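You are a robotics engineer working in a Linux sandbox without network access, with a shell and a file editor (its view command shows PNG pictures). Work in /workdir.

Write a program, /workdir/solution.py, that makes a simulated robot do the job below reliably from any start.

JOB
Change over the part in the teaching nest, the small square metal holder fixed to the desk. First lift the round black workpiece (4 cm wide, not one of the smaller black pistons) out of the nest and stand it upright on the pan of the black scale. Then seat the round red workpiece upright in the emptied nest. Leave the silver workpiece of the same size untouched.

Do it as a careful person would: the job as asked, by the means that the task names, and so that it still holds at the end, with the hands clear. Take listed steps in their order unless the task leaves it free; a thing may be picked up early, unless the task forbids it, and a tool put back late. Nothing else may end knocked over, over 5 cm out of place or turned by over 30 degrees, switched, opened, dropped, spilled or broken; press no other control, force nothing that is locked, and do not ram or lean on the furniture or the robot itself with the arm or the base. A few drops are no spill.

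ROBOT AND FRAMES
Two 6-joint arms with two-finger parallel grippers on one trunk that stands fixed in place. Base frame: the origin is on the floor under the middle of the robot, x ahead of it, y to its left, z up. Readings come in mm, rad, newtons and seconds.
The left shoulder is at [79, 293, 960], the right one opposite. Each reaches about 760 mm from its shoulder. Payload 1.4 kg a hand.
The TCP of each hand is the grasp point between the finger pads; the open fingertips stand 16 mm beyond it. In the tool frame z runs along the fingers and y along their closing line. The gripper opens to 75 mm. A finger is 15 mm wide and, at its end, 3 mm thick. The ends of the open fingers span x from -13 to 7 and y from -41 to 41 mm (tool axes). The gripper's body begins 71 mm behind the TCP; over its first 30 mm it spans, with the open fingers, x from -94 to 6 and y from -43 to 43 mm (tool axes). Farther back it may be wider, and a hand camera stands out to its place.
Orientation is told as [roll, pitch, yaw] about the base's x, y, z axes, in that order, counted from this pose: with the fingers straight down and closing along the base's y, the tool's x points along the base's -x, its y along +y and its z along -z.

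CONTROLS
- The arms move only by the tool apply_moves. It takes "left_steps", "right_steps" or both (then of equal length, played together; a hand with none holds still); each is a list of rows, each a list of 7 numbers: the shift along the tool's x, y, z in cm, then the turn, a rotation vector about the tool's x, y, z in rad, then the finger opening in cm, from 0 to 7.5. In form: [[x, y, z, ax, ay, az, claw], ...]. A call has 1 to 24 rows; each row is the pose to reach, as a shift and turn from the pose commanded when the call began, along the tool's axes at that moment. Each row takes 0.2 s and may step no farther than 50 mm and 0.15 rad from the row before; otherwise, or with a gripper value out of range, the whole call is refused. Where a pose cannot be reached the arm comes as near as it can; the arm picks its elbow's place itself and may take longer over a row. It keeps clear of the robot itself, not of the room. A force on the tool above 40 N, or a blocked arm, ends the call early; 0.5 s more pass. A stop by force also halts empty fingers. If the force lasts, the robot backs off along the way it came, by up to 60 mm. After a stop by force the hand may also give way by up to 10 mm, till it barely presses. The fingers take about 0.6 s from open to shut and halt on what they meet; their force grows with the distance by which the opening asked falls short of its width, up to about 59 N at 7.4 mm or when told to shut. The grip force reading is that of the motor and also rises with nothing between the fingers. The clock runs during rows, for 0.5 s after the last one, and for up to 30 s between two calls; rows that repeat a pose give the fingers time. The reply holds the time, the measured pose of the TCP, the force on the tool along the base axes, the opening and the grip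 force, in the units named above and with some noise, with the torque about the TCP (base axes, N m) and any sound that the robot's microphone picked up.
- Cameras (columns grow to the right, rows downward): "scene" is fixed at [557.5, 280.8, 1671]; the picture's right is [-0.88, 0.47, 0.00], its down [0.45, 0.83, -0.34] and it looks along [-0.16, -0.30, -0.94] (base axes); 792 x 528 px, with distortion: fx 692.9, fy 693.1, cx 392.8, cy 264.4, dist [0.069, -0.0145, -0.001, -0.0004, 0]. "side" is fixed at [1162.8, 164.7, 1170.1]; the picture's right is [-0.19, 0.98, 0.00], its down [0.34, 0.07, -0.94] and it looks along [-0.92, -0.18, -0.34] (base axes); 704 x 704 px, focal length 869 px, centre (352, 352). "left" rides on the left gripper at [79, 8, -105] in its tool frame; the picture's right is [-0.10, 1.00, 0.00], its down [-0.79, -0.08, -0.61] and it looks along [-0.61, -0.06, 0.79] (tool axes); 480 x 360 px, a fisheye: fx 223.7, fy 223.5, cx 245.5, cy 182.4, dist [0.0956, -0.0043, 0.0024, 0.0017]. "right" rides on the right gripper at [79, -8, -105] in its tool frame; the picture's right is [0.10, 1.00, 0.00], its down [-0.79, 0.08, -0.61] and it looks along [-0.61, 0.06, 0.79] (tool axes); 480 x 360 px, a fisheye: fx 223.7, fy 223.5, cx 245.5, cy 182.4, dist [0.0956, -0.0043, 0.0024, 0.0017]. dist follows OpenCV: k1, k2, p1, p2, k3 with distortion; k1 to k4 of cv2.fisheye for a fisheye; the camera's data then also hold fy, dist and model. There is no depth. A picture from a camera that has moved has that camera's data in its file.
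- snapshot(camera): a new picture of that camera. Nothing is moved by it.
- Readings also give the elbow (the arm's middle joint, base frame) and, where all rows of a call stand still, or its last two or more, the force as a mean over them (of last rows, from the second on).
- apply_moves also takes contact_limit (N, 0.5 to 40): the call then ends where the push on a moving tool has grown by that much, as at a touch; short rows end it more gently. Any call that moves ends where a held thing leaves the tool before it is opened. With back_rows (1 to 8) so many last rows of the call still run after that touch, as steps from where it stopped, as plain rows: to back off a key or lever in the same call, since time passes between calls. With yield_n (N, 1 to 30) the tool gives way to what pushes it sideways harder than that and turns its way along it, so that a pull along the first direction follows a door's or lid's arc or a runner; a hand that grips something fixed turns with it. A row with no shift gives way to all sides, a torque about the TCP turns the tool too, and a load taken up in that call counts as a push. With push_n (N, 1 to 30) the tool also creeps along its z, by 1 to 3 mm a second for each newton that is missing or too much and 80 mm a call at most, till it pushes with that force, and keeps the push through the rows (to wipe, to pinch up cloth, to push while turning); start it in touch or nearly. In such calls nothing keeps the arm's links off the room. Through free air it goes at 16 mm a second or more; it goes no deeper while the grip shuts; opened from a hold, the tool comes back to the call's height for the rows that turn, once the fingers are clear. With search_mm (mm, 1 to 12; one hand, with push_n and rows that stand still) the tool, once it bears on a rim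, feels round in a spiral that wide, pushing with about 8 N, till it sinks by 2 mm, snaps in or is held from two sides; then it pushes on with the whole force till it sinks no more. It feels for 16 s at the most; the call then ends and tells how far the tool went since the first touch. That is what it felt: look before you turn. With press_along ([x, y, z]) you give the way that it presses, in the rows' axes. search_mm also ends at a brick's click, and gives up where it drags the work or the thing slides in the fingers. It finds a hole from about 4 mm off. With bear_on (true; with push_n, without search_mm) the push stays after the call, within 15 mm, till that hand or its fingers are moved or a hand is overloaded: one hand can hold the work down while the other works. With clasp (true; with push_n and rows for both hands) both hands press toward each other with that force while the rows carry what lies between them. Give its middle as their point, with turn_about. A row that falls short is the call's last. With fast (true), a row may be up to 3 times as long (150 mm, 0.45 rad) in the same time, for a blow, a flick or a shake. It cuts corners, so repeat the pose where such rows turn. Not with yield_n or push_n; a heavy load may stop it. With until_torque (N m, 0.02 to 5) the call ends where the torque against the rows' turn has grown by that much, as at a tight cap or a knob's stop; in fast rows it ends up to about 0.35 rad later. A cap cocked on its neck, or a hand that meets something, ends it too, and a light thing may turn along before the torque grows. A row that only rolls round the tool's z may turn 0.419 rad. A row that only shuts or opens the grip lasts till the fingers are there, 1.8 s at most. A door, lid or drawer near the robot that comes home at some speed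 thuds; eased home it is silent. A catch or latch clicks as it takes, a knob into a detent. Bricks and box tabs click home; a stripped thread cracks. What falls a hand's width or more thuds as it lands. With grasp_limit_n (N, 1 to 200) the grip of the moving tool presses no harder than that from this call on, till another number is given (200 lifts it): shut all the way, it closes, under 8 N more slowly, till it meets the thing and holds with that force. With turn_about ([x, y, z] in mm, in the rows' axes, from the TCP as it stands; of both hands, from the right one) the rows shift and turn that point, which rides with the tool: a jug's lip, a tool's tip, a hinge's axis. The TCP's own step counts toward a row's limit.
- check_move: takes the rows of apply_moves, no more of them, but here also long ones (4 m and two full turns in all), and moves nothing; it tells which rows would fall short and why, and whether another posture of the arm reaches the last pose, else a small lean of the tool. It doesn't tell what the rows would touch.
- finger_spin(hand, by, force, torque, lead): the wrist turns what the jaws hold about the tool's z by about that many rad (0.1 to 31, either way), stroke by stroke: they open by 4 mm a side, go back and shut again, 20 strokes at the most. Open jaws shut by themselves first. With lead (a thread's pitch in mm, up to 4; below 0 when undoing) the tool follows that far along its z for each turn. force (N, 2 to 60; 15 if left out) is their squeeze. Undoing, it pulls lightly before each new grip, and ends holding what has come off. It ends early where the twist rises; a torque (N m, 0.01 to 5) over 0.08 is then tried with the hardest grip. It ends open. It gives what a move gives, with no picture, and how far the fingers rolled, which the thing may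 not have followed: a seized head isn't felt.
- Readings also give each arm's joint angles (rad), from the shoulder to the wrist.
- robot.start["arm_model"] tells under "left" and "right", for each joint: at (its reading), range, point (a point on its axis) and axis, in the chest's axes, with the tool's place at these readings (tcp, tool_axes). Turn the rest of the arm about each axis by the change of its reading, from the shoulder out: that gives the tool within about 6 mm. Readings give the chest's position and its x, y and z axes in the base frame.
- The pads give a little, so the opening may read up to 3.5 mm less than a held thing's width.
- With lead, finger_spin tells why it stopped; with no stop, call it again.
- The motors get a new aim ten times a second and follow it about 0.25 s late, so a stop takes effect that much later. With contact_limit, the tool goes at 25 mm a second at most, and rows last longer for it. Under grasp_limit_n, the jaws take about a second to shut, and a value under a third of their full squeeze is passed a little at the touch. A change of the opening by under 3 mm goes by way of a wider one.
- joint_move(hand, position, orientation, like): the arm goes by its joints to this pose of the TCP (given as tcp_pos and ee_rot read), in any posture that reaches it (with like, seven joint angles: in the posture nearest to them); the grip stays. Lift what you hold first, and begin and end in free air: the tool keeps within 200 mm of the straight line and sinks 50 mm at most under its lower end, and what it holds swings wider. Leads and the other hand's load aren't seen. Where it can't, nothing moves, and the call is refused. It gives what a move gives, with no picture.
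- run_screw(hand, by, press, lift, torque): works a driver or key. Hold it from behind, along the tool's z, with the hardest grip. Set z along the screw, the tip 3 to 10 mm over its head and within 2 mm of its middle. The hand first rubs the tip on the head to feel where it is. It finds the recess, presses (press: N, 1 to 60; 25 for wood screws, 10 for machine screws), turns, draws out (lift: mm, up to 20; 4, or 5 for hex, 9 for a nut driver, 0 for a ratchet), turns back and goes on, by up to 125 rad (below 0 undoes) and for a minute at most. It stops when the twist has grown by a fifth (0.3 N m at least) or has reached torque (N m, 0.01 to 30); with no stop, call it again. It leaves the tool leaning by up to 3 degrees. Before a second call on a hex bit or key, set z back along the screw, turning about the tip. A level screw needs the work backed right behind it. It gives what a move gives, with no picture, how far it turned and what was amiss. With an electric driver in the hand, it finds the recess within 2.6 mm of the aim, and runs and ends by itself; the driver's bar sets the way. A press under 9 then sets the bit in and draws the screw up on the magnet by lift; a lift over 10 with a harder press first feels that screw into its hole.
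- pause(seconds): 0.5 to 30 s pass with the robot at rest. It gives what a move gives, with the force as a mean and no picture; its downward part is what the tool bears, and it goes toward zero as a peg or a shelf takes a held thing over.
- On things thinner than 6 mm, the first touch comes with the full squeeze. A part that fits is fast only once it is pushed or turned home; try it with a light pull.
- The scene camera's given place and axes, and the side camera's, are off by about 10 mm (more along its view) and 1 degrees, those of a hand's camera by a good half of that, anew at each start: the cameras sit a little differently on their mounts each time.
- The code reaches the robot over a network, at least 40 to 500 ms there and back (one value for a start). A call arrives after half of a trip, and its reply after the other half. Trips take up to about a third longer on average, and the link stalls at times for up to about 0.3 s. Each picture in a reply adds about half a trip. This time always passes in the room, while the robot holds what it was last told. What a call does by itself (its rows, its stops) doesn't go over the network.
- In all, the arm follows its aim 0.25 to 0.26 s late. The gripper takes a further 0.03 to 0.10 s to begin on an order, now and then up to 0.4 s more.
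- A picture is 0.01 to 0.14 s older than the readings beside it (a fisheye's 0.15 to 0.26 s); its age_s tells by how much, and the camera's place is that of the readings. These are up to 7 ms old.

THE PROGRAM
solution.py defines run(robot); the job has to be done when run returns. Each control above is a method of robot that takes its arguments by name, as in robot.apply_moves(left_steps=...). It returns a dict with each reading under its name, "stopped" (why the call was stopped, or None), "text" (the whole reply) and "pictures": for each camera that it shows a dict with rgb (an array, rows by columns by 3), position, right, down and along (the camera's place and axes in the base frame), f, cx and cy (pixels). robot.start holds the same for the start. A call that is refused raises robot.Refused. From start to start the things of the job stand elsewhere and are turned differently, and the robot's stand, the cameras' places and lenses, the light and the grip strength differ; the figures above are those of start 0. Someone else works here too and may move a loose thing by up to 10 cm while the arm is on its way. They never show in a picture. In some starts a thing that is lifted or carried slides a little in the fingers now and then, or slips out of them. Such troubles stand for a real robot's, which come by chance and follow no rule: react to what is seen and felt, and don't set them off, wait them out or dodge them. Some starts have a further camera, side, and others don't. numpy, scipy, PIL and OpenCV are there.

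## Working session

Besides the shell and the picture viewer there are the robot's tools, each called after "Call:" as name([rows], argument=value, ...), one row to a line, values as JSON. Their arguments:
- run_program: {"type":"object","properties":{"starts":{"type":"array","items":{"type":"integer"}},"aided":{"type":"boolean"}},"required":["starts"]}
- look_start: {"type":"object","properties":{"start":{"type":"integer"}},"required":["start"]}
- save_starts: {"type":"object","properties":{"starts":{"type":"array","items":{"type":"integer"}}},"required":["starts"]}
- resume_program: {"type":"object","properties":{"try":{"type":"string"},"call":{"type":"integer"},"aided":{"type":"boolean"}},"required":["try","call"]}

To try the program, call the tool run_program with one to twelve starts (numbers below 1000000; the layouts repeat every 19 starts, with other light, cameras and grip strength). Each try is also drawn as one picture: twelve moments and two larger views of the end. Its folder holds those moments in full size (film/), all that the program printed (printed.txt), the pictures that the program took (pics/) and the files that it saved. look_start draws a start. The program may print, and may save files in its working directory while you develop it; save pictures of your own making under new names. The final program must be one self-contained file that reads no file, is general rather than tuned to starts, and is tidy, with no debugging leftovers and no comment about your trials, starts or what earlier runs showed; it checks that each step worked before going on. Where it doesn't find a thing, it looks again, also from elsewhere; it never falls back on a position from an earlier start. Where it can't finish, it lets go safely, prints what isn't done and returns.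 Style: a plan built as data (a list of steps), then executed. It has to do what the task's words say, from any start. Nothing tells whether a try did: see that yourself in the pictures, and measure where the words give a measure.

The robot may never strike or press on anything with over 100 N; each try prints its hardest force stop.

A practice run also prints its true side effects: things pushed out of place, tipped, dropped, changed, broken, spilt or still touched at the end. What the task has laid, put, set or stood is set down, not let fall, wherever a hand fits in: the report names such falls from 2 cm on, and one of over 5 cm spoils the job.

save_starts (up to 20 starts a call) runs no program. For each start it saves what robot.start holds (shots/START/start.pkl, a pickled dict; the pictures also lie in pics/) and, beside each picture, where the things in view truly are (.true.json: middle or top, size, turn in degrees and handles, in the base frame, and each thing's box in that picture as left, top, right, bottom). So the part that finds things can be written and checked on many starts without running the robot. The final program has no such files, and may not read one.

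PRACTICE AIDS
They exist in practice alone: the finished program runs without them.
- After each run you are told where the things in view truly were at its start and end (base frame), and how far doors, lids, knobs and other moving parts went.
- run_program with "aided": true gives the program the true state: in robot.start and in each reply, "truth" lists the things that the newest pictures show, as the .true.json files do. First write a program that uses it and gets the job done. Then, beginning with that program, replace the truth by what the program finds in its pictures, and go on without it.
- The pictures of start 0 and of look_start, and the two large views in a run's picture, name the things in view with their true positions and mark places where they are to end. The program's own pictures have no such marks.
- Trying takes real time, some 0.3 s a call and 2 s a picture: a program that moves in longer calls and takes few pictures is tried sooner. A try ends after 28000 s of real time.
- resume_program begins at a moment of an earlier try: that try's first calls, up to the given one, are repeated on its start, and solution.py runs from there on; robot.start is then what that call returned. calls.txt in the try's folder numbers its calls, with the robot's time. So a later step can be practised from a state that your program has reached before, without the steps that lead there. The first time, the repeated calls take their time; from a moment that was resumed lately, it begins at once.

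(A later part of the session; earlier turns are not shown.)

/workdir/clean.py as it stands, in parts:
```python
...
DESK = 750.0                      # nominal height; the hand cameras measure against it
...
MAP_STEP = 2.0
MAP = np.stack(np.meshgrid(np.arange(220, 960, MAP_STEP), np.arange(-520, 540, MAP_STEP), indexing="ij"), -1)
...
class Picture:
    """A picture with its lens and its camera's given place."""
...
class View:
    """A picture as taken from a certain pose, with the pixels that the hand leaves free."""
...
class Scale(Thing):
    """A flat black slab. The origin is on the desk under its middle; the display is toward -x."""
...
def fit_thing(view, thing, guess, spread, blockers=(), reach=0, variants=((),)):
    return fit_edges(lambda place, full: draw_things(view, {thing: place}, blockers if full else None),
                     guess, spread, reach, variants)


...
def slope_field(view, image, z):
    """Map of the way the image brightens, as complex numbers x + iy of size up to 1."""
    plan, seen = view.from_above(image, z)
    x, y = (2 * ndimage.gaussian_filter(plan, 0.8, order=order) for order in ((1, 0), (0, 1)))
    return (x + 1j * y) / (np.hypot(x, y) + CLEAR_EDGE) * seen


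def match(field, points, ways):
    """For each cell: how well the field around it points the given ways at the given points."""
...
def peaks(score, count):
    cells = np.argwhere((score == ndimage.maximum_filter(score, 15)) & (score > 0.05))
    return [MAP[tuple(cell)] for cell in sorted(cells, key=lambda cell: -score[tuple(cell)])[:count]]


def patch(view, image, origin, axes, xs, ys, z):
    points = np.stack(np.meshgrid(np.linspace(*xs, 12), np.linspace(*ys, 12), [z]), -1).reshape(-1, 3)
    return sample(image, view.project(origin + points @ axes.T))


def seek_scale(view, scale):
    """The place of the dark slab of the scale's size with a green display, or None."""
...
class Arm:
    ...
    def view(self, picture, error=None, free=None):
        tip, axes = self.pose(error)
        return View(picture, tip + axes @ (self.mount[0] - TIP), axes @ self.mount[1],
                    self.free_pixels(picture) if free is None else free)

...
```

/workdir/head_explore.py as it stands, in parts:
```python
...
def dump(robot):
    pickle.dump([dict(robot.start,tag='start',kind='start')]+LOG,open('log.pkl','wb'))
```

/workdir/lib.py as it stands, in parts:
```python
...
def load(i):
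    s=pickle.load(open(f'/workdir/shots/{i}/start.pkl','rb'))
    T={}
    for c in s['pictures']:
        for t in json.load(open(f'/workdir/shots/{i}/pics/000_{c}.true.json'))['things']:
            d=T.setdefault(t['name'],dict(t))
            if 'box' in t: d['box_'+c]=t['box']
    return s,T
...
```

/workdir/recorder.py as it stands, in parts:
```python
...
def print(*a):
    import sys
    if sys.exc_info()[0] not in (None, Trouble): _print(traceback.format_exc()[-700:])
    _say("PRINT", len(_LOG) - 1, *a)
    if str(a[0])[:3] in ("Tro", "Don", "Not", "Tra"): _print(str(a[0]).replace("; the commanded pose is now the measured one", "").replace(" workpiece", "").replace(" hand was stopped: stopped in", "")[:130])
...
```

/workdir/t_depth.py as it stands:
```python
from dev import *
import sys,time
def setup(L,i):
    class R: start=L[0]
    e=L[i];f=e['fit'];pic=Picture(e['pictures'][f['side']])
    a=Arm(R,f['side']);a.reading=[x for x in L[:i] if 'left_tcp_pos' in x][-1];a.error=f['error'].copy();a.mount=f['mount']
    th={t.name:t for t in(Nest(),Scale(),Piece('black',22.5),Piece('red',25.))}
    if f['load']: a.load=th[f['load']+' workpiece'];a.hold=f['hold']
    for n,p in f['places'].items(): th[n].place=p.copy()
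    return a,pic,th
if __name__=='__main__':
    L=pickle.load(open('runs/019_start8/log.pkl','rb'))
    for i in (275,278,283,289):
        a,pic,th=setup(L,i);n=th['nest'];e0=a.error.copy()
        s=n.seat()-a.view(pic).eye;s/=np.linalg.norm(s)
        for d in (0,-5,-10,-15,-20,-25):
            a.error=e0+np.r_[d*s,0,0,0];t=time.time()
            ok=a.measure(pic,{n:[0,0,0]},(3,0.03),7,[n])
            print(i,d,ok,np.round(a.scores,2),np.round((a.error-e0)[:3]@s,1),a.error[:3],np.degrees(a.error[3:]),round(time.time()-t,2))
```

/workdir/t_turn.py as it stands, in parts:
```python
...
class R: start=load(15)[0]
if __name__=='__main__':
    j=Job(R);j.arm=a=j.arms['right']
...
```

Call:
run_program(starts=[500,501,502,503,504,505,506,507,508,509,510,511])

```text
start 500: the program ran to its end; ended at 208 s after 134 calls; force stops 0; side effects: none; picture: runs/025_start500/film.png
truly, at the start (base frame, mm): black workpiece middle [635.0, 85.0, 799.0], turned -90.0 degrees; parts scale pan top [598.0, -55.0, 768.0], turned -90.0 degrees; red workpiece middle [511.0, 272.0, 762.0], turned -35.0 degrees; teaching nest on the desk top [635.0, 85.0, 788.0], turned -90.0 degrees; silver workpiece middle [523.0, 178.0, 762.0], turned -179.0 degrees; cross screwdriver middle [635.0, -490.0, 765.0], turned -87.0 degrees; parts scale tare button middle [494.0, -110.0, 769.0], slid to -0.0 (shut 0.0, open 2.0); parts scale middle [580.0, -55.0, 759.0], turned -90.0 degrees; marker pen middle [690.0, 150.0, 759.0], turned -2.0 degrees
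truly, at the end (base frame, mm): black workpiece middle [599.0, -56.0, 779.0], turned -102.0 degrees; parts scale pan top [598.0, -55.0, 768.0], turned -90.0 degrees; red workpiece middle [636.0, 85.0, 800.0], turned -60.0 degrees; teaching nest on the desk top [635.0, 85.0, 788.0], turned -90.0 degrees; silver workpiece middle [523.0, 178.0, 762.0], turned -179.0 degrees; parts scale tare button middle [494.0, -110.0, 769.0], slid to -0.0 (shut 0.0, open 2.0)
truly, parts that move: parts scale tare button slides from 0 (shut) to 2 (open) mm: -0 at the start, -0 to -0 on the way, -0 at the end; feed key slides from 0 (shut) to 2 (open) mm: -0 at the start, -0 to -0 on the way, -0 at the end
Trouble in 'pick up the red workpiece': the red workpiece isn't where it was
Done.

start 501: the program ran to its end; ended at 159 s after 128 calls; force stops 0; side effects: none; picture: runs/025_start501/film.png
truly, at the start (base frame, mm): black workpiece middle [685.0, 85.0, 799.0], turned -90.0 degrees; parts scale pan top [648.0, -55.0, 768.0], turned -90.0 degrees; red workpiece middle [438.0, 80.0, 762.0], turned 14.0 degrees; teaching nest on the desk top [685.0, 85.0, 788.0], turned -90.0 degrees; silver workpiece middle [489.0, 346.0, 762.0], turned 42.0 degrees; parts scale tare button middle [544.0, -110.0, 769.0], slid to -0.0 (shut 0.0, open 2.0); parts scale middle [630.0, -55.0, 759.0], turned -90.0 degrees
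truly, at the end (base frame, mm): black workpiece middle [645.0, -56.0, 779.0], turned -101.0 degrees; parts scale pan top [648.0, -55.0, 768.0], turned -90.0 degrees; red workpiece middle [683.0, 87.0, 800.0], turned 23.0 degrees; teaching nest on the desk top [685.0, 85.0, 788.0], turned -90.0 degrees; silver workpiece middle [489.0, 346.0, 762.0], turned 42.0 degrees; parts scale tare button middle [544.0, -110.0, 769.0], slid to -0.0 (shut 0.0, open 2.0)
truly, parts that move: parts scale tare button slides from 0 (shut) to 2 (open) mm: -0 at the start, -0 to -0 on the way, -0 at the end; feed key slides from 0 (shut) to 2 (open) mm: -0 at the start, -0 to -0 on the way, -0 at the end
Done.

start 502: the program ran to its end; ended at 161 s after 122 calls; force stops 0; side effects: none; picture: runs/025_start502/film.png
truly, at the start (base frame, mm): black workpiece middle [585.0, -15.0, 799.0], turned -90.0 degrees; parts scale pan top [548.0, -155.0, 768.0], turned -90.0 degrees; red workpiece middle [436.0, 129.0, 762.0], turned -91.0 degrees; teaching nest on the desk top [585.0, -15.0, 788.0], turned -90.0 degrees; silver workpiece middle [375.0, 244.0, 762.0], turned -135.0 degrees; parts scale tare button middle [444.0, -210.0, 769.0], slid to -0.0 (shut 0.0, open 2.0); parts scale middle [530.0, -155.0, 759.0], turned -90.0 degrees; marker pen middle [640.0, 50.0, 759.0], turned -2.0 degrees; silver piston middle [697.0, -85.0, 764.0], turned -90.0 degrees
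truly, at the end (base frame, mm): black workpiece middle [552.0, -155.0, 779.0], turned -99.0 degrees; parts scale pan top [548.0, -155.0, 768.0], turned -90.0 degrees; red workpiece middle [586.0, -13.0, 800.0], turned -112.0 degrees; teaching nest on the desk top [585.0, -15.0, 788.0], turned -90.0 degrees; silver workpiece middle [375.0, 244.0, 762.0], turned -135.0 degrees; parts scale tare button middle [444.0, -210.0, 769.0], slid to -0.0 (shut 0.0, open 2.0); parts scale middle [530.0, -155.0, 759.0], turned -90.0 degrees
truly, parts that move: parts scale tare button slides from 0 (shut) to 2 (open) mm: -0 at the start, -0 to -0 on the way, -0 at the end; feed key slides from 0 (shut) to 2 (open) mm: -0 at the start, -0 to -0 on the way, -0 at the end; swing key slides from 0 (shut) to 2 (open) mm: -0 at the start, -0 to -0 on the way, -0 at the end; test key slides from 0 (shut) to 2 (open) mm: -0 at the start, -0 to -0 on the way, -0 at the end; laptop space key slides from 0 (shut) to 1 (open) mm: -0 at the start, -0 to -0 on the way, -0 at the end
Done.

start 503: the program ran to its end; ended at 159 s after 121 calls; force stops 0; side effects: none; picture: runs/025_start503/film.png
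truly, at the start (base frame, mm): black workpiece middle [585.0, -15.0, 799.0], turned -90.0 degrees; parts scale pan top [548.0, -155.0, 768.0], turned -90.0 degrees; red workpiece middle [440.0, 59.0, 762.0], turned -83.0 degrees; teaching nest on the desk top [585.0, -15.0, 788.0], turned -90.0 degrees; silver workpiece middle [429.0, 198.0, 762.0], turned 28.0 degrees; parts scale tare button middle [444.0, -210.0, 769.0], slid to -0.0 (shut 0.0, open 2.0); parts scale middle [530.0, -155.0, 759.0], turned -90.0 degrees; marker pen middle [640.0, 50.0, 759.0], turned -2.0 degrees; silver piston middle [697.0, -35.0, 764.0], turned -90.0 degrees
truly, at the end (base frame, mm): black workpiece middle [550.0, -154.0, 779.0], turned -100.0 degrees; parts scale pan top [548.0, -155.0, 768.0], turned -90.0 degrees; red workpiece middle [587.0, -14.0, 800.0], turned -98.0 degrees; teaching nest on the desk top [585.0, -15.0, 788.0], turned -90.0 degrees; silver workpiece middle [429.0, 198.0, 762.0], turned 28.0 degrees; parts scale tare button middle [444.0, -210.0, 769.0], slid to -0.0 (shut 0.0, open 2.0); parts scale middle [530.0, -155.0, 759.0], turned -90.0 degrees
truly, parts that move: parts scale tare button slides from 0 (shut) to 2 (open) mm: -0 at the start, -0 to -0 on the way, -0 at the end; feed key slides from 0 (shut) to 2 (open) mm: -0 at the start, -0 to -0 on the way, -0 at the end; swing key slides from 0 (shut) to 2 (open) mm: -0 at the start, -0 to -0 on the way, -0 at the end; test key slides from 0 (shut) to 2 (open) mm: -0 at the start, -0 to -0 on the way, -0 at the end; laptop space key slides from 0 (shut) to 1 (open) mm: -0 at the start, -0 to -0 on the way, -0 at the end
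Done.

start 504: the program ran to its end; ended at 181 s after 159 calls; force stops 0; side effects: none; picture: runs/025_start504/film.png
truly, at the start (base frame, mm): black workpiece middle [585.0, -15.0, 799.0], turned -90.0 degrees; parts scale pan top [548.0, -155.0, 768.0], turned -90.0 degrees; red workpiece middle [431.0, 33.0, 762.0], turned -165.0 degrees; teaching nest on the desk top [585.0, -15.0, 788.0], turned -90.0 degrees; silver workpiece middle [337.0, 140.0, 762.0], turned -89.0 degrees; parts scale tare button middle [444.0, -210.0, 769.0], slid to -0.0 (shut 0.0, open 2.0); parts scale middle [530.0, -155.0, 759.0], turned -90.0 degrees; marker pen middle [640.0, 50.0, 759.0], turned -2.0 degrees; silver piston middle [697.0, -85.0, 764.0], turned -90.0 degrees
truly, at the end (base frame, mm): black workpiece middle [645.0, -26.0, 761.0], turned -126.0 degrees; parts scale pan top [548.0, -155.0, 768.0], turned -90.0 degrees; red workpiece middle [586.0, -15.0, 800.0], turned -180.0 degrees; teaching nest on the desk top [585.0, -15.0, 788.0], turned -90.0 degrees; silver workpiece middle [337.0, 140.0, 762.0], turned -89.0 degrees; parts scale tare button middle [444.0, -210.0, 769.0], slid to -0.0 (shut 0.0, open 2.0); parts scale middle [530.0, -155.0, 759.0], turned -90.0 degrees
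truly, parts that move: parts scale tare button slides from 0 (shut) to 2 (open) mm: -0 at the start, -0 to -0 on the way, -0 at the end; feed key slides from 0 (shut) to 2 (open) mm: -0 at the start, -0 to -0 on the way, -0 at the end; swing key slides from 0 (shut) to 2 (open) mm: -0 at the start, -0 to -0 on the way, -0 at the end; test key slides from 0 (shut) to 2 (open) mm: -0 at the start, -0 to -0 on the way, -0 at the end; laptop space key slides from 0 (shut) to 1 (open) mm: -0 at the start, -0 to -0 on the way, -0 at the end
Done.

start 505: the program ran to its end; ended at 186 s after 148 calls; force stops 0; side effects: none; picture: runs/025_start505/film.png
truly, at the start (base frame, mm): black workpiece middle [635.0, 85.0, 799.0], turned -90.0 degrees; parts scale pan top [598.0, -55.0, 768.0], turned -90.0 degrees; red workpiece middle [428.0, 258.0, 762.0], turned -147.0 degrees; teaching nest on the desk top [635.0, 85.0, 788.0], turned -90.0 degrees; silver workpiece middle [444.0, 365.0, 762.0], turned -161.0 degrees; cross screwdriver middle [635.0, -490.0, 765.0], turned -87.0 degrees; parts scale tare button middle [494.0, -110.0, 769.0], slid to -0.0 (shut 0.0, open 2.0)
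truly, at the end (base frame, mm): black workpiece middle [598.0, -58.0, 779.0], turned -102.0 degrees; parts scale pan top [598.0, -55.0, 768.0], turned -90.0 degrees; red workpiece middle [636.0, 85.0, 800.0], turned -159.0 degrees; teaching nest on the desk top [635.0, 85.0, 788.0], turned -90.0 degrees; silver workpiece middle [444.0, 365.0, 762.0], turned -161.0 degrees; parts scale tare button middle [494.0, -110.0, 769.0], slid to -0.0 (shut 0.0, open 2.0)
truly, parts that move: parts scale tare button slides from 0 (shut) to 2 (open) mm: -0 at the start, -0 to -0 on the way, -0 at the end; feed key slides from 0 (shut) to 2 (open) mm: -0 at the start, -0 to -0 on the way, -0 at the end
Done.

start 506: the program ran to its end; ended at 184 s after 128 calls; force stops 0; side effects: none; picture: runs/025_start506/film.png
truly, at the start (base frame, mm): black workpiece middle [635.0, 35.0, 799.0], turned -90.0 degrees; parts scale pan top [598.0, -105.0, 768.0], turned -90.0 degrees; red workpiece middle [372.0, 107.0, 762.0], turned 133.0 degrees; teaching nest on the desk top [635.0, 35.0, 788.0], turned -90.0 degrees; silver workpiece middle [544.0, 201.0, 762.0], turned -132.0 degrees; parts scale tare button middle [494.0, -160.0, 769.0], slid to -0.0 (shut 0.0, open 2.0); parts scale middle [580.0, -105.0, 759.0], turned -90.0 degrees
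truly, at the end (base frame, mm): black workpiece middle [593.0, -106.0, 779.0], turned -102.0 degrees; parts scale pan top [598.0, -105.0, 768.0], turned -90.0 degrees; red workpiece middle [637.0, 33.0, 800.0], turned 139.0 degrees; teaching nest on the desk top [635.0, 35.0, 788.0], turned -90.0 degrees; silver workpiece middle [544.0, 201.0, 762.0], turned -132.0 degrees; parts scale tare button middle [494.0, -160.0, 769.0], slid to -0.0 (shut 0.0, open 2.0)
truly, parts that move: parts scale tare button slides from 0 (shut) to 2 (open) mm: -0 at the start, -0 to -0 on the way, -0 at the end; feed key slides from 0 (shut) to 2 (open) mm: -0 at the start, -0 to -0 on the way, -0 at the end; test key slides from 0 (shut) to 2 (open) mm: -0 at the start, -0 to -0 on the way, -0 at the end
Done.

start 507: the program ran to its end; ended at 178 s after 114 calls; force stops 0; side effects: none; picture: runs/025_start507/film.png
truly, at the start (base frame, mm): black workpiece middle [685.0, -15.0, 799.0], turned -90.0 degrees; parts scale pan top [648.0, -155.0, 768.0], turned -90.0 degrees; red workpiece middle [539.0, 2.0, 762.0], turned 76.0 degrees; teaching nest on the desk top [685.0, -15.0, 788.0], turned -90.0 degrees; silver workpiece middle [515.0, 260.0, 762.0], turned 158.0 degrees; parts scale tare button middle [544.0, -210.0, 769.0], slid to -0.0 (shut 0.0, open 2.0); parts scale middle [630.0, -155.0, 759.0], turned -90.0 degrees
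truly, at the end (base frame, mm): black workpiece middle [650.0, -155.0, 779.0], turned -101.0 degrees; parts scale pan top [648.0, -155.0, 768.0], turned -90.0 degrees; red workpiece middle [684.0, -16.0, 800.0], turned 69.0 degrees; teaching nest on the desk top [685.0, -15.0, 788.0], turned -90.0 degrees; silver workpiece middle [515.0, 260.0, 762.0], turned 158.0 degrees; parts scale tare button middle [544.0, -210.0, 769.0], slid to -0.0 (shut 0.0, open 2.0)
truly, parts that move: parts scale tare button slides from 0 (shut) to 2 (open) mm: -0 at the start, -0 to -0 on the way, -0 at the end; feed key slides from 0 (shut) to 2 (open) mm: -0 at the start, -0 to -0 on the way, -0 at the end; swing key slides from 0 (shut) to 2 (open) mm: -0 at the start, -0 to -0 on the way, -0 at the end
Done.

start 508: the program ran to its end; ended at 197 s after 120 calls; force stops 0; side effects: none; picture: runs/025_start508/film.png
truly, at the start (base frame, mm): black workpiece middle [635.0, 35.0, 799.0], turned -90.0 degrees; parts scale pan top [598.0, -105.0, 768.0], turned -90.0 degrees; red workpiece middle [491.0, 51.0, 762.0], turned 137.0 degrees; teaching nest on the desk top [635.0, 35.0, 788.0], turned -90.0 degrees; silver workpiece middle [478.0, 163.0, 762.0], turned 107.0 degrees; parts scale tare button middle [494.0, -160.0, 769.0], slid to -0.0 (shut 0.0, open 2.0); parts scale middle [580.0, -105.0, 759.0], turned -90.0 degrees; marker pen middle [690.0, 100.0, 759.0], turned -2.0 degrees
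truly, at the end (base frame, mm): black workpiece middle [595.0, -108.0, 779.0], turned -103.0 degrees; parts scale pan top [598.0, -105.0, 768.0], turned -90.0 degrees; red workpiece middle [637.0, 35.0, 800.0], turned 142.0 degrees; teaching nest on the desk top [635.0, 35.0, 788.0], turned -90.0 degrees; silver workpiece middle [478.0, 163.0, 762.0], turned 107.0 degrees; parts scale tare button middle [494.0, -160.0, 769.0], slid to -0.0 (shut 0.0, open 2.0)
truly, parts that move: parts scale tare button slides from 0 (shut) to 2 (open) mm: -0 at the start, -0 to -0 on the way, -0 at the end; feed key slides from 0 (shut) to 2 (open) mm: -0 at the start, -0 to -0 on the way, -0 at the end
Done.

start 509: the program ran to its end; ended at 162 s after 122 calls; force stops 0; side effects: none; picture: runs/025_start509/film.png
truly, at the start (base frame, mm): black workpiece middle [679.0, 31.0, 799.0], turned 13.0 degrees; parts scale pan top [648.0, -105.0, 768.0], turned -90.0 degrees; red workpiece middle [420.0, 115.0, 762.0], turned -15.0 degrees; teaching nest on the desk top [685.0, 35.0, 788.0], turned -90.0 degrees; silver workpiece middle [540.0, 302.0, 762.0], turned 28.0 degrees; parts scale tare button middle [544.0, -160.0, 769.0], slid to -0.0 (shut 0.0, open 2.0); parts scale middle [630.0, -105.0, 759.0], turned -90.0 degrees
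truly, at the end (base frame, mm): black workpiece middle [653.0, -105.0, 779.0], turned 5.0 degrees; parts scale pan top [648.0, -105.0, 768.0], turned -90.0 degrees; red workpiece middle [684.0, 36.0, 800.0], turned -12.0 degrees; teaching nest on the desk top [685.0, 35.0, 788.0], turned -90.0 degrees; silver workpiece middle [540.0, 302.0, 762.0], turned 28.0 degrees; parts scale tare button middle [544.0, -160.0, 769.0], slid to -0.0 (shut 0.0, open 2.0)
truly, parts that move: parts scale tare button slides from 0 (shut) to 2 (open) mm: -0 at the start, -0 to -0 on the way, -0 at the end; feed key slides from 0 (shut) to 2 (open) mm: -0 at the start, -0 to -0 on the way, -0 at the end; swing key slides from 0 (shut) to 2 (open) mm: -0 at the start, -0 to -0 on the way, -0 at the end
Done.

start 510: the program ran to its end; ended at 232 s after 153 calls; force stops 0; side effects: none; picture: runs/025_start510/film.png
truly, at the start (base frame, mm): black workpiece middle [635.0, -15.0, 799.0], turned -90.0 degrees; parts scale pan top [598.0, -155.0, 768.0], turned -90.0 degrees; red workpiece middle [576.0, 102.0, 762.0], turned -118.0 degrees; teaching nest on the desk top [635.0, -15.0, 788.0], turned -90.0 degrees; silver workpiece middle [506.0, 218.0, 762.0], turned 33.0 degrees; parts scale tare button middle [494.0, -210.0, 769.0], slid to -0.0 (shut 0.0, open 2.0); parts scale middle [580.0, -155.0, 759.0], turned -90.0 degrees; marker pen middle [690.0, 50.0, 759.0], turned -2.0 degrees
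truly, at the end (base frame, mm): black workpiece middle [603.0, -152.0, 779.0], turned -103.0 degrees; parts scale pan top [598.0, -155.0, 768.0], turned -90.0 degrees; red workpiece middle [634.0, -17.0, 800.0], turned -124.0 degrees; teaching nest on the desk top [635.0, -15.0, 788.0], turned -90.0 degrees; silver workpiece middle [506.0, 218.0, 762.0], turned 33.0 degrees; parts scale tare button middle [494.0, -210.0, 769.0], slid to -0.0 (shut 0.0, open 2.0); parts scale middle [580.0, -155.0, 759.0], turned -90.0 degrees
truly, parts that move: parts scale tare button slides from 0 (shut) to 2 (open) mm: -0 at the start, -0 to -0 on the way, -0 at the end; feed key slides from 0 (shut) to 2 (open) mm: -0 at the start, -0 to -0 on the way, -0 at the end; swing key slides from 0 (shut) to 2 (open) mm: -0 at the start, -0 to -0 on the way, -0 at the end
Trouble in 'lift the black workpiece out of the nest': the fingers don't hold the black workpiece
Done.

start 511: the program ran to its end; ended at 168 s after 144 calls; force stops 0; side effects: none; picture: runs/025_start511/film.png
truly, at the start (base frame, mm): black workpiece middle [585.0, 35.0, 799.0], turned -90.0 degrees; parts scale pan top [548.0, -105.0, 768.0], turned -90.0 degrees; red workpiece middle [511.0, 137.0, 762.0], turned -80.0 degrees; teaching nest on the desk top [585.0, 35.0, 788.0], turned -90.0 degrees; silver workpiece middle [342.0, 140.0, 762.0], turned -23.0 degrees; parts scale tare button middle [444.0, -160.0, 769.0], slid to -0.0 (shut 0.0, open 2.0); parts scale middle [530.0, -105.0, 759.0], turned -90.0 degrees; grey workpiece pallet middle [645.0, -300.0, 756.0], turned -90.0 degrees; marker pen middle [640.0, 100.0, 759.0], turned -2.0 degrees
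truly, at the end (base frame, mm): black workpiece middle [546.0, -105.0, 779.0], turned -103.0 degrees; parts scale pan top [548.0, -105.0, 768.0], turned -90.0 degrees; red workpiece middle [586.0, 35.0, 800.0], turned -87.0 degrees; teaching nest on the desk top [585.0, 35.0, 788.0], turned -90.0 degrees; silver workpiece middle [342.0, 140.0, 762.0], turned -23.0 degrees; parts scale tare button middle [444.0, -160.0, 769.0], slid to -0.0 (shut 0.0, open 2.0); parts scale middle [530.0, -105.0, 759.0], turned -90.0 degrees; cross screwdriver middle [585.0, -540.0, 765.0], turned -87.0 degrees
truly, parts that move: parts scale tare button slides from 0 (shut) to 2 (open) mm: -0 at the start, -0 to -0 on the way, -0 at the end; feed key slides from 0 (shut) to 2 (open) mm: -0 at the start, -0 to -0 on the way, -0 at the end
Done.
```

View /workdir/runs/025_start504/film.png

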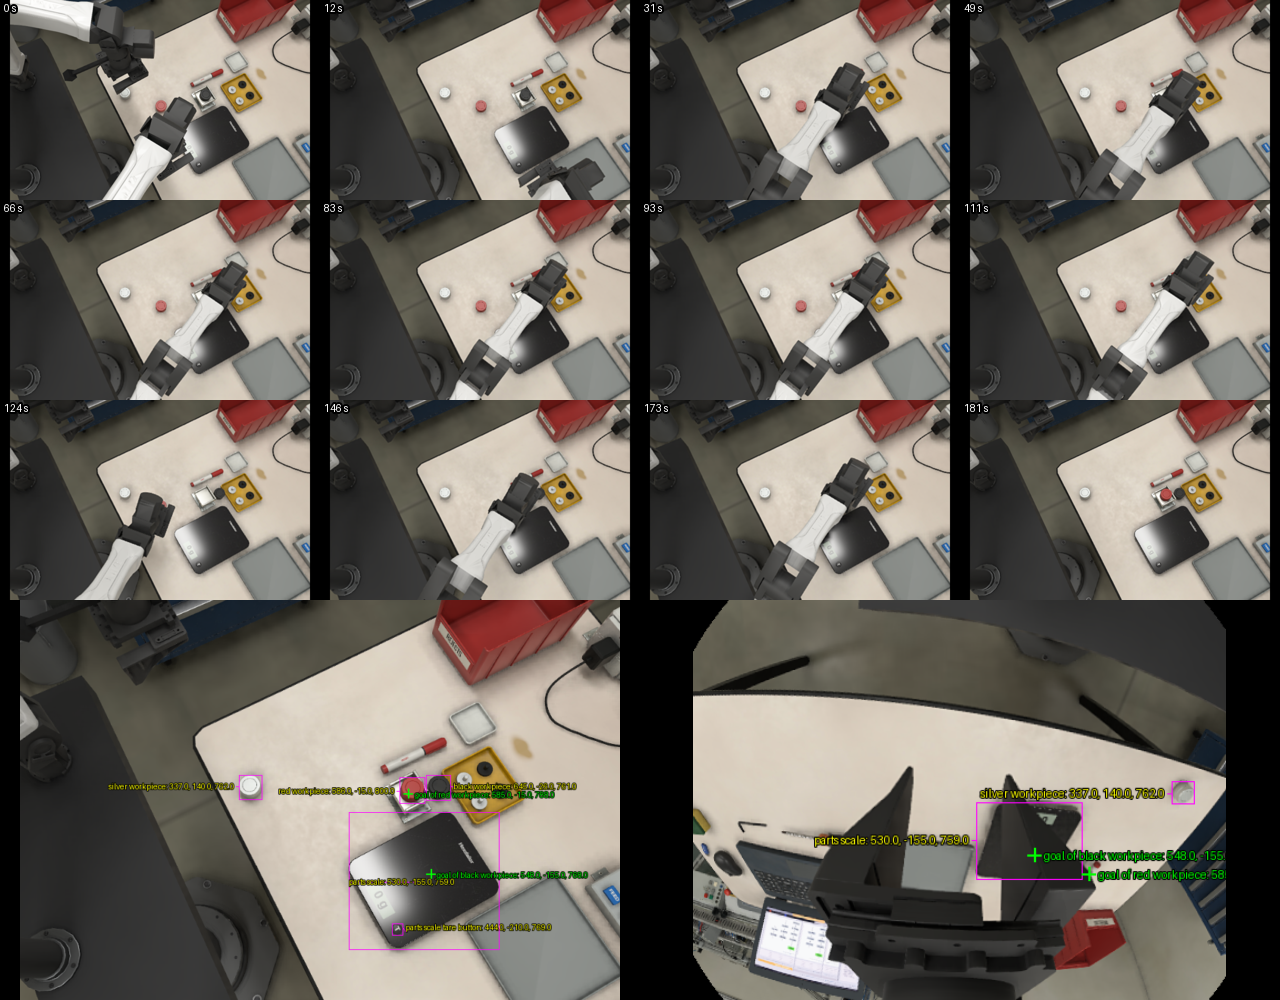

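```bash
cd /workdir && cp solution.py final_b.py && cp -r src src_v25 && ls runs/025_start504 runs/025_start504/pics runs/025_start504/film && cut -c1-150 runs/025_start504/calls.txt | sed -n 1,110p; cat m.py
```

```text
runs/025_start504:
calls.txt
film
film.png
pics
printed.txt
solution.py

runs/025_start504/film:
00_0s.png
01_12s.png
02_31s.png
03_49s.png
04_66s.png
05_83s.png
06_93s.png
07_111s.png
08_124s.png
09_146s.png
10_173s.png
11_181s.png

runs/025_start504/pics:
000_left.json
000_left.png
000_right.json
000_right.png
000_scene.json
000_scene.png
000_side.json
000_side.png
006_scene.json
006_scene.png
010_right.json
010_right.png
013_right.json
013_right.png
017_right.json
017_right.png
020_right.json
020_right.png
025_right.json
025_right.png
029_right.json
029_right.png
033_right.json
033_right.png
039_right.json
039_right.png
045_right.json
045_right.png
049_right.json
049_right.png
052_right.json
052_right.png
057_right.json
057_right.png
063_right.json
063_right.png
070_right.json
070_right.png
078_right.json
078_right.png
091_right.json
091_right.png
111_right.json
111_right.png
117_right.json
117_right.png
119_right.json
119_right.png
124_scene.json
124_scene.png
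125_scene.json
125_scene.png
129_right.json
129_right.png
133_right.json
133_right.png
138_right.json
138_right.png
143_right.json
143_right.png
149_right.json
149_right.png
153_right.json
153_right.png
156_right.json
156_right.png
162_right.json
162_right.png
167_right.json
167_right.png
174_right.json
174_right.png
180_right.json
180_right.png
184_scene.json
184_scene.png
185_scene.json
185_scene.png
1 2.4 s apply_moves
2 3.1 s joint_move
3 5.5 s apply_moves
4 6.3 s joint_move
5 6.3 s snapshot
6 10.6 s apply_moves
7 11.6 s pause
8 11.7 s snapshot
9 12.9 s apply_moves
10 13.9 s pause
11 14.0 s snapshot
12 16.0 s apply_moves
13 17.1 s pause
14 17.1 s snapshot
15 18.4 s apply_moves
16 19.4 s pause
17 19.5 s snapshot
18 24.0 s apply_moves
19 25.1 s pause
20 26.1 s pause
21 26.2 s snapshot
22 30.7 s apply_moves
23 31.8 s pause
24 31.8 s snapshot
25 33.5 s apply_moves
26 34.5 s pause
27 35.6 s pause
28 35.6 s snapshot
29 37.4 s apply_moves
30 38.6 s apply_moves
31 39.6 s apply_moves
32 40.6 s pause
33 40.7 s snapshot
34 42.2 s apply_moves
35 43.4 s apply_moves
36 45.1 s apply_moves
37 46.2 s pause
38 46.2 s snapshot
39 48.1 s apply_moves
40 49.1 s pause
41 49.2 s snapshot
42 52.3 s apply_moves
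43 53.3 s pause
44 53.4 s snapshot
45 55.3 s apply_moves
46 56.5 s apply_moves
47 57.5 s pause
48 57.6 s snapshot
49 58.9 s apply_moves
50 60.0 s apply_moves
51 61.0 s pause
52 62.1 s pause
53 62.1 s snapshot
54 63.3 s apply_moves
55 64.2 s apply_moves
56 65.2 s apply_moves
57 66.2 s apply_moves
58 67.2 s pause
59 67.3 s snapshot
60 69.2 s apply_moves
61 70.4 s apply_moves
62 71.6 s apply_moves
63 72.7 s apply_moves
64 73.8 s pause
65 74.8 s pause
66 74.9 s snapshot
67 76.3 s apply_moves
68 77.5 s apply_moves
69 78.6 s apply_moves
70 79.6 s apply_moves
71 80.5 s apply_moves
72 81.5 s apply_moves
73 82.7 s apply_moves
74 83.9 s apply_moves
75 85.0 s pause
76 86.0 s pause
77 86.1 s snapshot
78 87.2 s apply_moves
79 88.2 s apply_moves
80 89.4 s apply_moves
81 90.3 s apply_moves
82 91.3 s apply_moves
83 92.5 s apply_moves
84 93.4 s apply_moves
85 94.4 s apply_moves
86 95.3 s apply_moves
87 96.3 s apply_moves
88 97.4 s apply_moves
89 98.3 s apply_moves
90 99.3 s apply_moves
91 100.2 s apply_moves
92 101.2 s apply_moves
93 102.3 s pause
94 102.3 s snapshot
95 103.7 s apply_moves
96 104.6 s apply_moves
97 106.4 s apply_moves
98 107.4 s pause
99 107.5 s snapshot
100 108.7 s pause
101 108.8 s snapshot
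102 111.1 s apply_moves
103 115.5 s apply_moves
104 116.2 s joint_move
105 116.3 s snapshot
106 117.4 s snapshot
107 122.9 s apply_moves
108 124.0 s pause
109 124.0 s snapshot
110 126.3 s apply_moves
import sys,cv2,numpy as np,glob,os
run=sys.argv[1];R=int(os.environ.get('R',55));O=int(os.environ.get('O',250));ims=[]
for i in sys.argv[2:]:
    f=glob.glob(f'runs/{run}/pics/{int(i):03d}_*.png')[0];im=cv2.imread(f)
    im=im[max(135-R,0):135+R,240-R:240+R][::-1,::-1] if 'scene' not in f else im[60:460,100:500]
    im=cv2.resize(np.uint8((im/255.)**.6*255),(O,O),interpolation=cv2.INTER_CUBIC);cv2.putText(im,i,(4,18),0,.6,(0,0,255),2);ims.append(im)
n=int(os.environ.get('N',6));ims+=[ims[0]*0]*(-len(ims)%n)
cv2.imwrite('pics/a.png',np.vstack([np.hstack(ims[k:k+n]) for k in range(0,len(ims),n)]))
```

```bash
cd /workdir && ls src && cat lib.py | head -40 && cat t_scale.py && cat ed.py && cat build.sh && ls shots | wc -l && ls runs | wc -l
```

```text
0_head.py
a_geometry.py
b_things.py
c_arm.py
d_job.py
import pickle,json,glob,cv2
import numpy as np
def load(i):
    s=pickle.load(open(f'/workdir/shots/{i}/start.pkl','rb'))
    T={}
    for c in s['pictures']:
        for t in json.load(open(f'/workdir/shots/{i}/pics/000_{c}.true.json'))['things']:
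            d=T.setdefault(t['name'],dict(t))
            if 'box' in t: d['box_'+c]=t['box']
    return s,T
def tile(ims,n):
    ims=list(ims)
    while len(ims)%n: ims.append(ims[0]*0)
    return np.vstack([np.hstack(ims[j:j+n]) for j in range(0,len(ims),n)])
def crop(im,c,r,out=400):
    M=np.array([[out/(2*r),0,out/2-c[0]*out/(2*r)],[0,out/(2*r),out/2-c[1]*out/(2*r)]])
    return cv2.warpAffine(im,M,(out,out),flags=cv2.INTER_CUBIC)
def save(n,im): cv2.imwrite('/workdir/pics/'+n+'.png',im[...,::-1] if im.ndim==3 else im)
from t_depth import *
import glob
out=[]
for d in sorted(glob.glob('runs/01[3-6]_*')):
    L=pickle.load(open(d+'/log.pkl','rb'))
    idx=[i for i,e in enumerate(L) if 'fit' in e and list(e['fit']['places'])==['scale']]
    if len(idx)<3 or idx[1]-idx[0]>4: continue
    a,pic,th=setup(L,idx[1]);s=th['scale'];e0=a.error.copy();p0=s.place.copy()
    a.error=L[idx[0]]['fit']['error'].copy();s.place=L[idx[0]]['fit']['places']['scale'].copy()
    ok=a.measure(pic,{s:[0,0,.05]},FULL_SIGHT[:2],FULL_SIGHT[2],[])
    out.append([ok,*(s.place-p0)[:2],(a.error-e0)[2],a.scores[0]])
out=np.array(out);print(len(out),out.min(0),out.max(0))
def edit(p,pairs):
    s=open(p).read()
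    for a,b in pairs:
        assert s.count(a)==1,(p,a,s.count(a))
        s=s.replace(a,b)
    open(p,'w').write(s)
#!/bin/bash
cd /workdir; cat src/*.py > clean.py
if [ "$1" = clean ]; then cp clean.py solution.py; else cat clean.py recorder.py "$@" > solution.py; fi
python -m py_compile solution.py && wc -l solution.py
40
113
```

View /workdir/runs/025_start504/pics/006_scene.png

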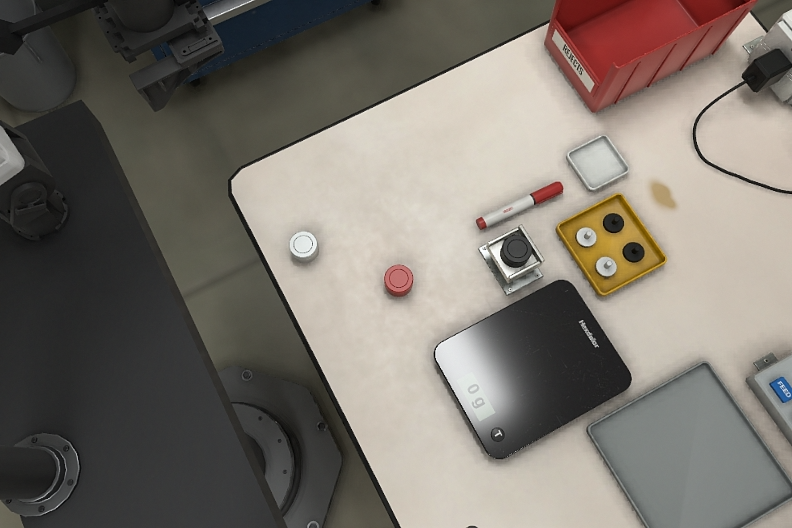

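```bash
cd /workdir && cat runs/025_start504/pics/006_scene.json | head -c 600; echo; cat > t_sc2.py <<'EOF'
import json,glob,sys,cv2,numpy as np
from clean import *
np.set_printoptions(precision=2,suppress=True,linewidth=170)
def pic(f):
    d=json.load(open(f[:-4]+'.json'));d['rgb']=cv2.imread(f)[...,::-1];return Picture(d)
def cands(view,scale):
    picture, (x, y) = view.picture, scale.HALF
    field = slope_field(view, picture.grey, DESK + scale.HEIGHT)
    field = ndimage.gaussian_filter(field, 1.0)
    run = np.linspace(-0.8, 0.8, 40)
    points = np.r_[x + 1j * y * run, -x + 1j * y * run, x * run + 1j * y, x * run - 1j * y]
    ways = np.repeat([1, -1, 1j, -1j], len(run))
    yaws = np.radians(np.arange(-90, 90, 3))
    scores = np.array([match(field, points * np.exp(1j * yaw), ways * np.exp(1j * yaw)) for yaw in yaws])
    green = picture.rgb[..., 1] - picture.rgb[..., ::2].mean(axis=2)
    out=[]
    for spot in peaks(scores.max(axis=0), 5):
        row, column = np.int32(np.round((spot - MAP[0, 0]) / MAP_STEP))
        by_yaw = scores[:, row, column]
        place, ag = fit_thing(view, scale, [*spot, yaws[by_yaw.argmax()]], [5, 5, 0.05])
        frame = scale.frame(place)
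        p=patch(view, picture.grey, *frame, (-100, 100), (-75, 75), scale.HEIGHT)
        near, far = (np.median(patch(view, green, *frame, xs, (-25, 25), scale.HEIGHT)) for xs in ((-95, -78), (78, 95)))
        sat=patch(view,np.ptp(picture.rgb,axis=2),*frame,(-100,100),(-75,75),scale.HEIGHT)
        out.append([*place,by_yaw.max(),ag,np.percentile(p,30),np.percentile(p,10),near,far,np.percentile(sat,80)])
    return np.array(out)
if __name__=='__main__':
    for f in sys.argv[1:]:
        v=View(pic(f));print(f,seek_scale(v,Scale()));print(cands(v,Scale()))
EOF
python t_sc2.py runs/025_start504/pics/{006,124,184}_scene.png
```

```text
{"position": [295.0, -211.0, 1677.8], "right": [0.8805, -0.4741, 0.0], "down": [-0.4498, -0.8353, -0.3163], "along": [0.15, 0.2785, -0.9487], "f": 692.9, "cx": 392.8, "cy": 264.4, "fy": 693.1, "dist": [0.069, -0.0145, -0.001, -0.0004, 0], "model": "radial", "age_s": 0.093}
runs/025_start504/pics/006_scene.png [663.65 -39.58   3.16]
[[ 531.34 -152.27    0.      0.73    0.68   38.55   34.78    2.21   -0.55   16.58]
 [ 663.65  -39.58    0.02    0.48    0.39   73.19   37.39    1.11   15.98   93.21]
 [ 556.73 -127.58   -1.57    0.44    0.49   38.74   34.58    1.14   -0.79    6.59]
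 [ 556.55 -178.65   -1.58    0.43    0.46   38.39   34.42   -0.78    1.27    8.76]
 [ 556.63 -150.33   -1.57    0.4     0.32   38.78   34.53   -0.35   -0.31    6.28]]
runs/025_start504/pics/124_scene.png [663.83 -38.85   3.15]
[[ 531.88 -152.25    0.      0.73    0.68   39.01   35.      1.48   -0.93   16.26]
 [ 663.83  -38.85    0.01    0.48    0.38   72.89   39.07    0.05   15.75   92.45]
 [ 556.75 -127.58   -1.57    0.45    0.49   38.85   34.99    0.13   -1.06    6.82]
 [ 556.55 -178.66   -1.58    0.42    0.46   38.13   34.47   -0.9     1.05    9.03]
 [ 556.65 -150.56   -1.57    0.41    0.32   39.07   34.16   -0.7    -0.57    5.91]]
runs/025_start504/pics/184_scene.png [663.71 -39.61   3.16]
[[ 531.89 -152.24    0.      0.73    0.67   38.51   34.41    1.09   -1.04   16.77]
 [ 663.71  -39.61    0.02    0.48    0.39   72.91   38.58   -0.29   15.33   93.  ]
 [ 556.73 -127.6    -1.57    0.46    0.49   38.31   34.45    0.06   -1.04    6.95]
 [ 556.55 -178.66   -1.58    0.43    0.46   38.76   34.35   -1.05    1.07    8.85]
 [ 556.64 -150.57   -1.57    0.41    0.3    38.88   34.23   -0.9    -0.47    6.37]]
```

```bash
cd /workdir && nproc && cat > t_sc3.py <<'EOF'
from t_sc2 import *
import pickle
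from multiprocessing import Pool
def one(f):
    return f,cands(View(pic(f)),Scale())
if __name__=='__main__':
    fs=[]
    for d in sorted(glob.glob('runs/*')):
        g=sorted(glob.glob(d+'/pics/*_scene.png'))
        if len(g)>1: fs.append(g[1])
    with Pool(4) as p: R=p.map(one,fs)
    pickle.dump(R,open('sc3.pkl','wb'))
    B=np.array([c[0] for f,c in R])
    print(len(B));print('best: x y yaw score ag p30 p10 near far sat')
    for q in (0,5,50,95,100): print(q,np.percentile(B,q,axis=0))
    O=np.vstack([c[1:] for f,c in R])
    print('others')
    for q in (0,5,50,95,100): print(q,np.percentile(O,q,axis=0))
    for i in np.argsort(B[:,7]-B[:,8])[:8]: print(R[i][0],B[i])
    for i in np.argsort(B[:,3])[:6]: print(R[i][0],B[i])
EOF
time python t_sc3.py
```

```text
2
111
best: x y yaw score ag p30 p10 near far sat
0 [ 516.2  -171.6    -1.57    0.47    0.43   30.25   29.43   -0.28   -3.38    1.59]
5 [ 523.89 -159.03   -0.02    0.6     0.45   31.87   29.88    5.93   -2.54    3.04]
50 [ 577.93 -105.48   -0.      0.76    0.7    34.9    33.21   10.21   -0.68    4.83]
95 [637.96 -47.41   0.02   0.81   0.89  59.    41.37  11.76  -0.15  18.44]
100 [650.78 -29.8    0.05   0.83   0.96  93.58  66.38  12.92   0.08  23.92]
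others
0 [ 406.99 -489.99   -1.6     0.34    0.2    30.46   29.33  -33.4   -39.12    2.05]
5 [ 508.5  -326.59   -1.58    0.36    0.3    33.14   31.67   -0.92   -0.95    3.39]
50 [646.68 -80.3   -0.02   0.41   0.44  56.35  36.67   0.23   0.41  10.67]
95 [818.94  67.57   0.02   0.5    0.57 134.1  121.08   2.61  20.3   95.37]
100 [898.03 241.52   1.57   0.51   0.87 157.43 126.53  17.22  22.67 112.57]
runs/023_start384/pics/006_scene.png [544.37 -77.55  -1.57   0.48   0.49  39.81  34.44  -0.28  -0.21   5.08]
runs/003_start0/pics/002_scene.png [ 528.28 -106.12   -0.      0.55    0.64   34.99   32.97   -0.22   -0.83    5.1 ]
runs/025_start504/pics/006_scene.png [ 531.34 -152.27    0.      0.73    0.68   38.55   34.78    2.21   -0.55   16.58]
runs/022_start213/pics/006_scene.png [ 563.95 -104.56    0.01    0.66    0.72   36.29   34.44    4.38   -0.84    9.11]
runs/023_start385/pics/006_scene.png [ 621.09 -129.85   -0.01    0.65    0.65   93.58   66.38    5.18   -0.58   23.92]
runs/004_start15/pics/004_scene.png [603.55 -98.52  -0.     0.78   0.66  34.02  32.78   5.65  -0.7    4.76]
runs/013_start15/pics/006_scene.png [603.57 -98.53  -0.     0.78   0.65  34.05  32.65   6.21  -0.54   4.5 ]
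runs/011_start15/pics/006_scene.png [603.57 -98.53  -0.     0.78   0.65  34.05  32.65   6.21  -0.54   4.5 ]
runs/016_start114/pics/006_scene.png [534.24 -94.93  -0.01   0.47   0.43  67.72  40.54   7.98  -1.87  20.97]
runs/022_start218/pics/006_scene.png [ 528.87 -165.5    -0.      0.47    0.43   64.67   38.74    7.71   -2.48   22.25]
runs/023_start384/pics/006_scene.png [544.37 -77.55  -1.57   0.48   0.49  39.81  34.44  -0.28  -0.21   5.08]
runs/023_start381/pics/006_scene.png [579.35 -51.41  -0.01   0.55   0.87  77.92  49.48   7.47  -2.88   8.57]
runs/003_start0/pics/002_scene.png [ 528.28 -106.12   -0.      0.55    0.64   34.99   32.97   -0.22   -0.83    5.1 ]
runs/002_start0/pics/022_scene.png [ 534.62 -106.16   -0.01    0.58    0.5    33.27   30.98    9.53   -0.84    4.61]
real	1m10.283s
user	2m12.959s
sys	0m4.907s
```

Call:
save_starts(starts=[600,601,602,603,604,605,606,607,608,609,610,611,612,613,614,615,616,617,618,619])

```text
shots/600: start.pkl, pics/000_scene.true.json, pics/000_right.true.json, pics/000_left.true.json, pics/000_side.true.json
shots/601: start.pkl, pics/000_scene.true.json, pics/000_right.true.json, pics/000_left.true.json, pics/000_side.true.json
shots/602: start.pkl, pics/000_scene.true.json, pics/000_right.true.json, pics/000_left.true.json, pics/000_side.true.json
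shots/603: start.pkl, pics/000_scene.true.json, pics/000_right.true.json, pics/000_left.true.json, pics/000_side.true.json
shots/604: start.pkl, pics/000_scene.true.json, pics/000_right.true.json, pics/000_left.true.json, pics/000_side.true.json
shots/605: start.pkl, pics/000_scene.true.json, pics/000_right.true.json, pics/000_left.true.json, pics/000_side.true.json
shots/606: start.pkl, pics/000_scene.true.json, pics/000_right.true.json, pics/000_left.true.json, pics/000_side.true.json
shots/607: start.pkl, pics/000_scene.true.json, pics/000_right.true.json, pics/000_left.true.json, pics/000_side.true.json
shots/608: start.pkl, pics/000_scene.true.json, pics/000_right.true.json, pics/000_left.true.json, pics/000_side.true.json
shots/609: start.pkl, pics/000_scene.true.json, pics/000_right.true.json, pics/000_left.true.json, pics/000_side.true.json
shots/610: start.pkl, pics/000_scene.true.json, pics/000_right.true.json, pics/000_left.true.json, pics/000_side.true.json
shots/611: start.pkl, pics/000_scene.true.json, pics/000_right.true.json, pics/000_left.true.json, pics/000_side.true.json
shots/612: start.pkl, pics/000_scene.true.json, pics/000_right.true.json, pics/000_left.true.json, pics/000_side.true.json
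shots/613: start.pkl, pics/000_scene.true.json, pics/000_right.true.json, pics/000_left.true.json, pics/000_side.true.json
shots/614: start.pkl, pics/000_scene.true.json, pics/000_right.true.json, pics/000_left.true.json, pics/000_side.true.json
shots/615: start.pkl, pics/000_scene.true.json, pics/000_right.true.json, pics/000_left.true.json, pics/000_side.true.json
shots/616: start.pkl, pics/000_scene.true.json, pics/000_right.true.json, pics/000_left.true.json, pics/000_side.true.json
shots/617: start.pkl, pics/000_scene.true.json, pics/000_right.true.json, pics/000_left.true.json, pics/000_side.true.json
shots/618: start.pkl, pics/000_scene.true.json, pics/000_right.true.json, pics/000_left.true.json, pics/000_side.true.json
shots/619: start.pkl, pics/000_scene.true.json, pics/000_right.true.json, pics/000_left.true.json, pics/000_side.true.json
```

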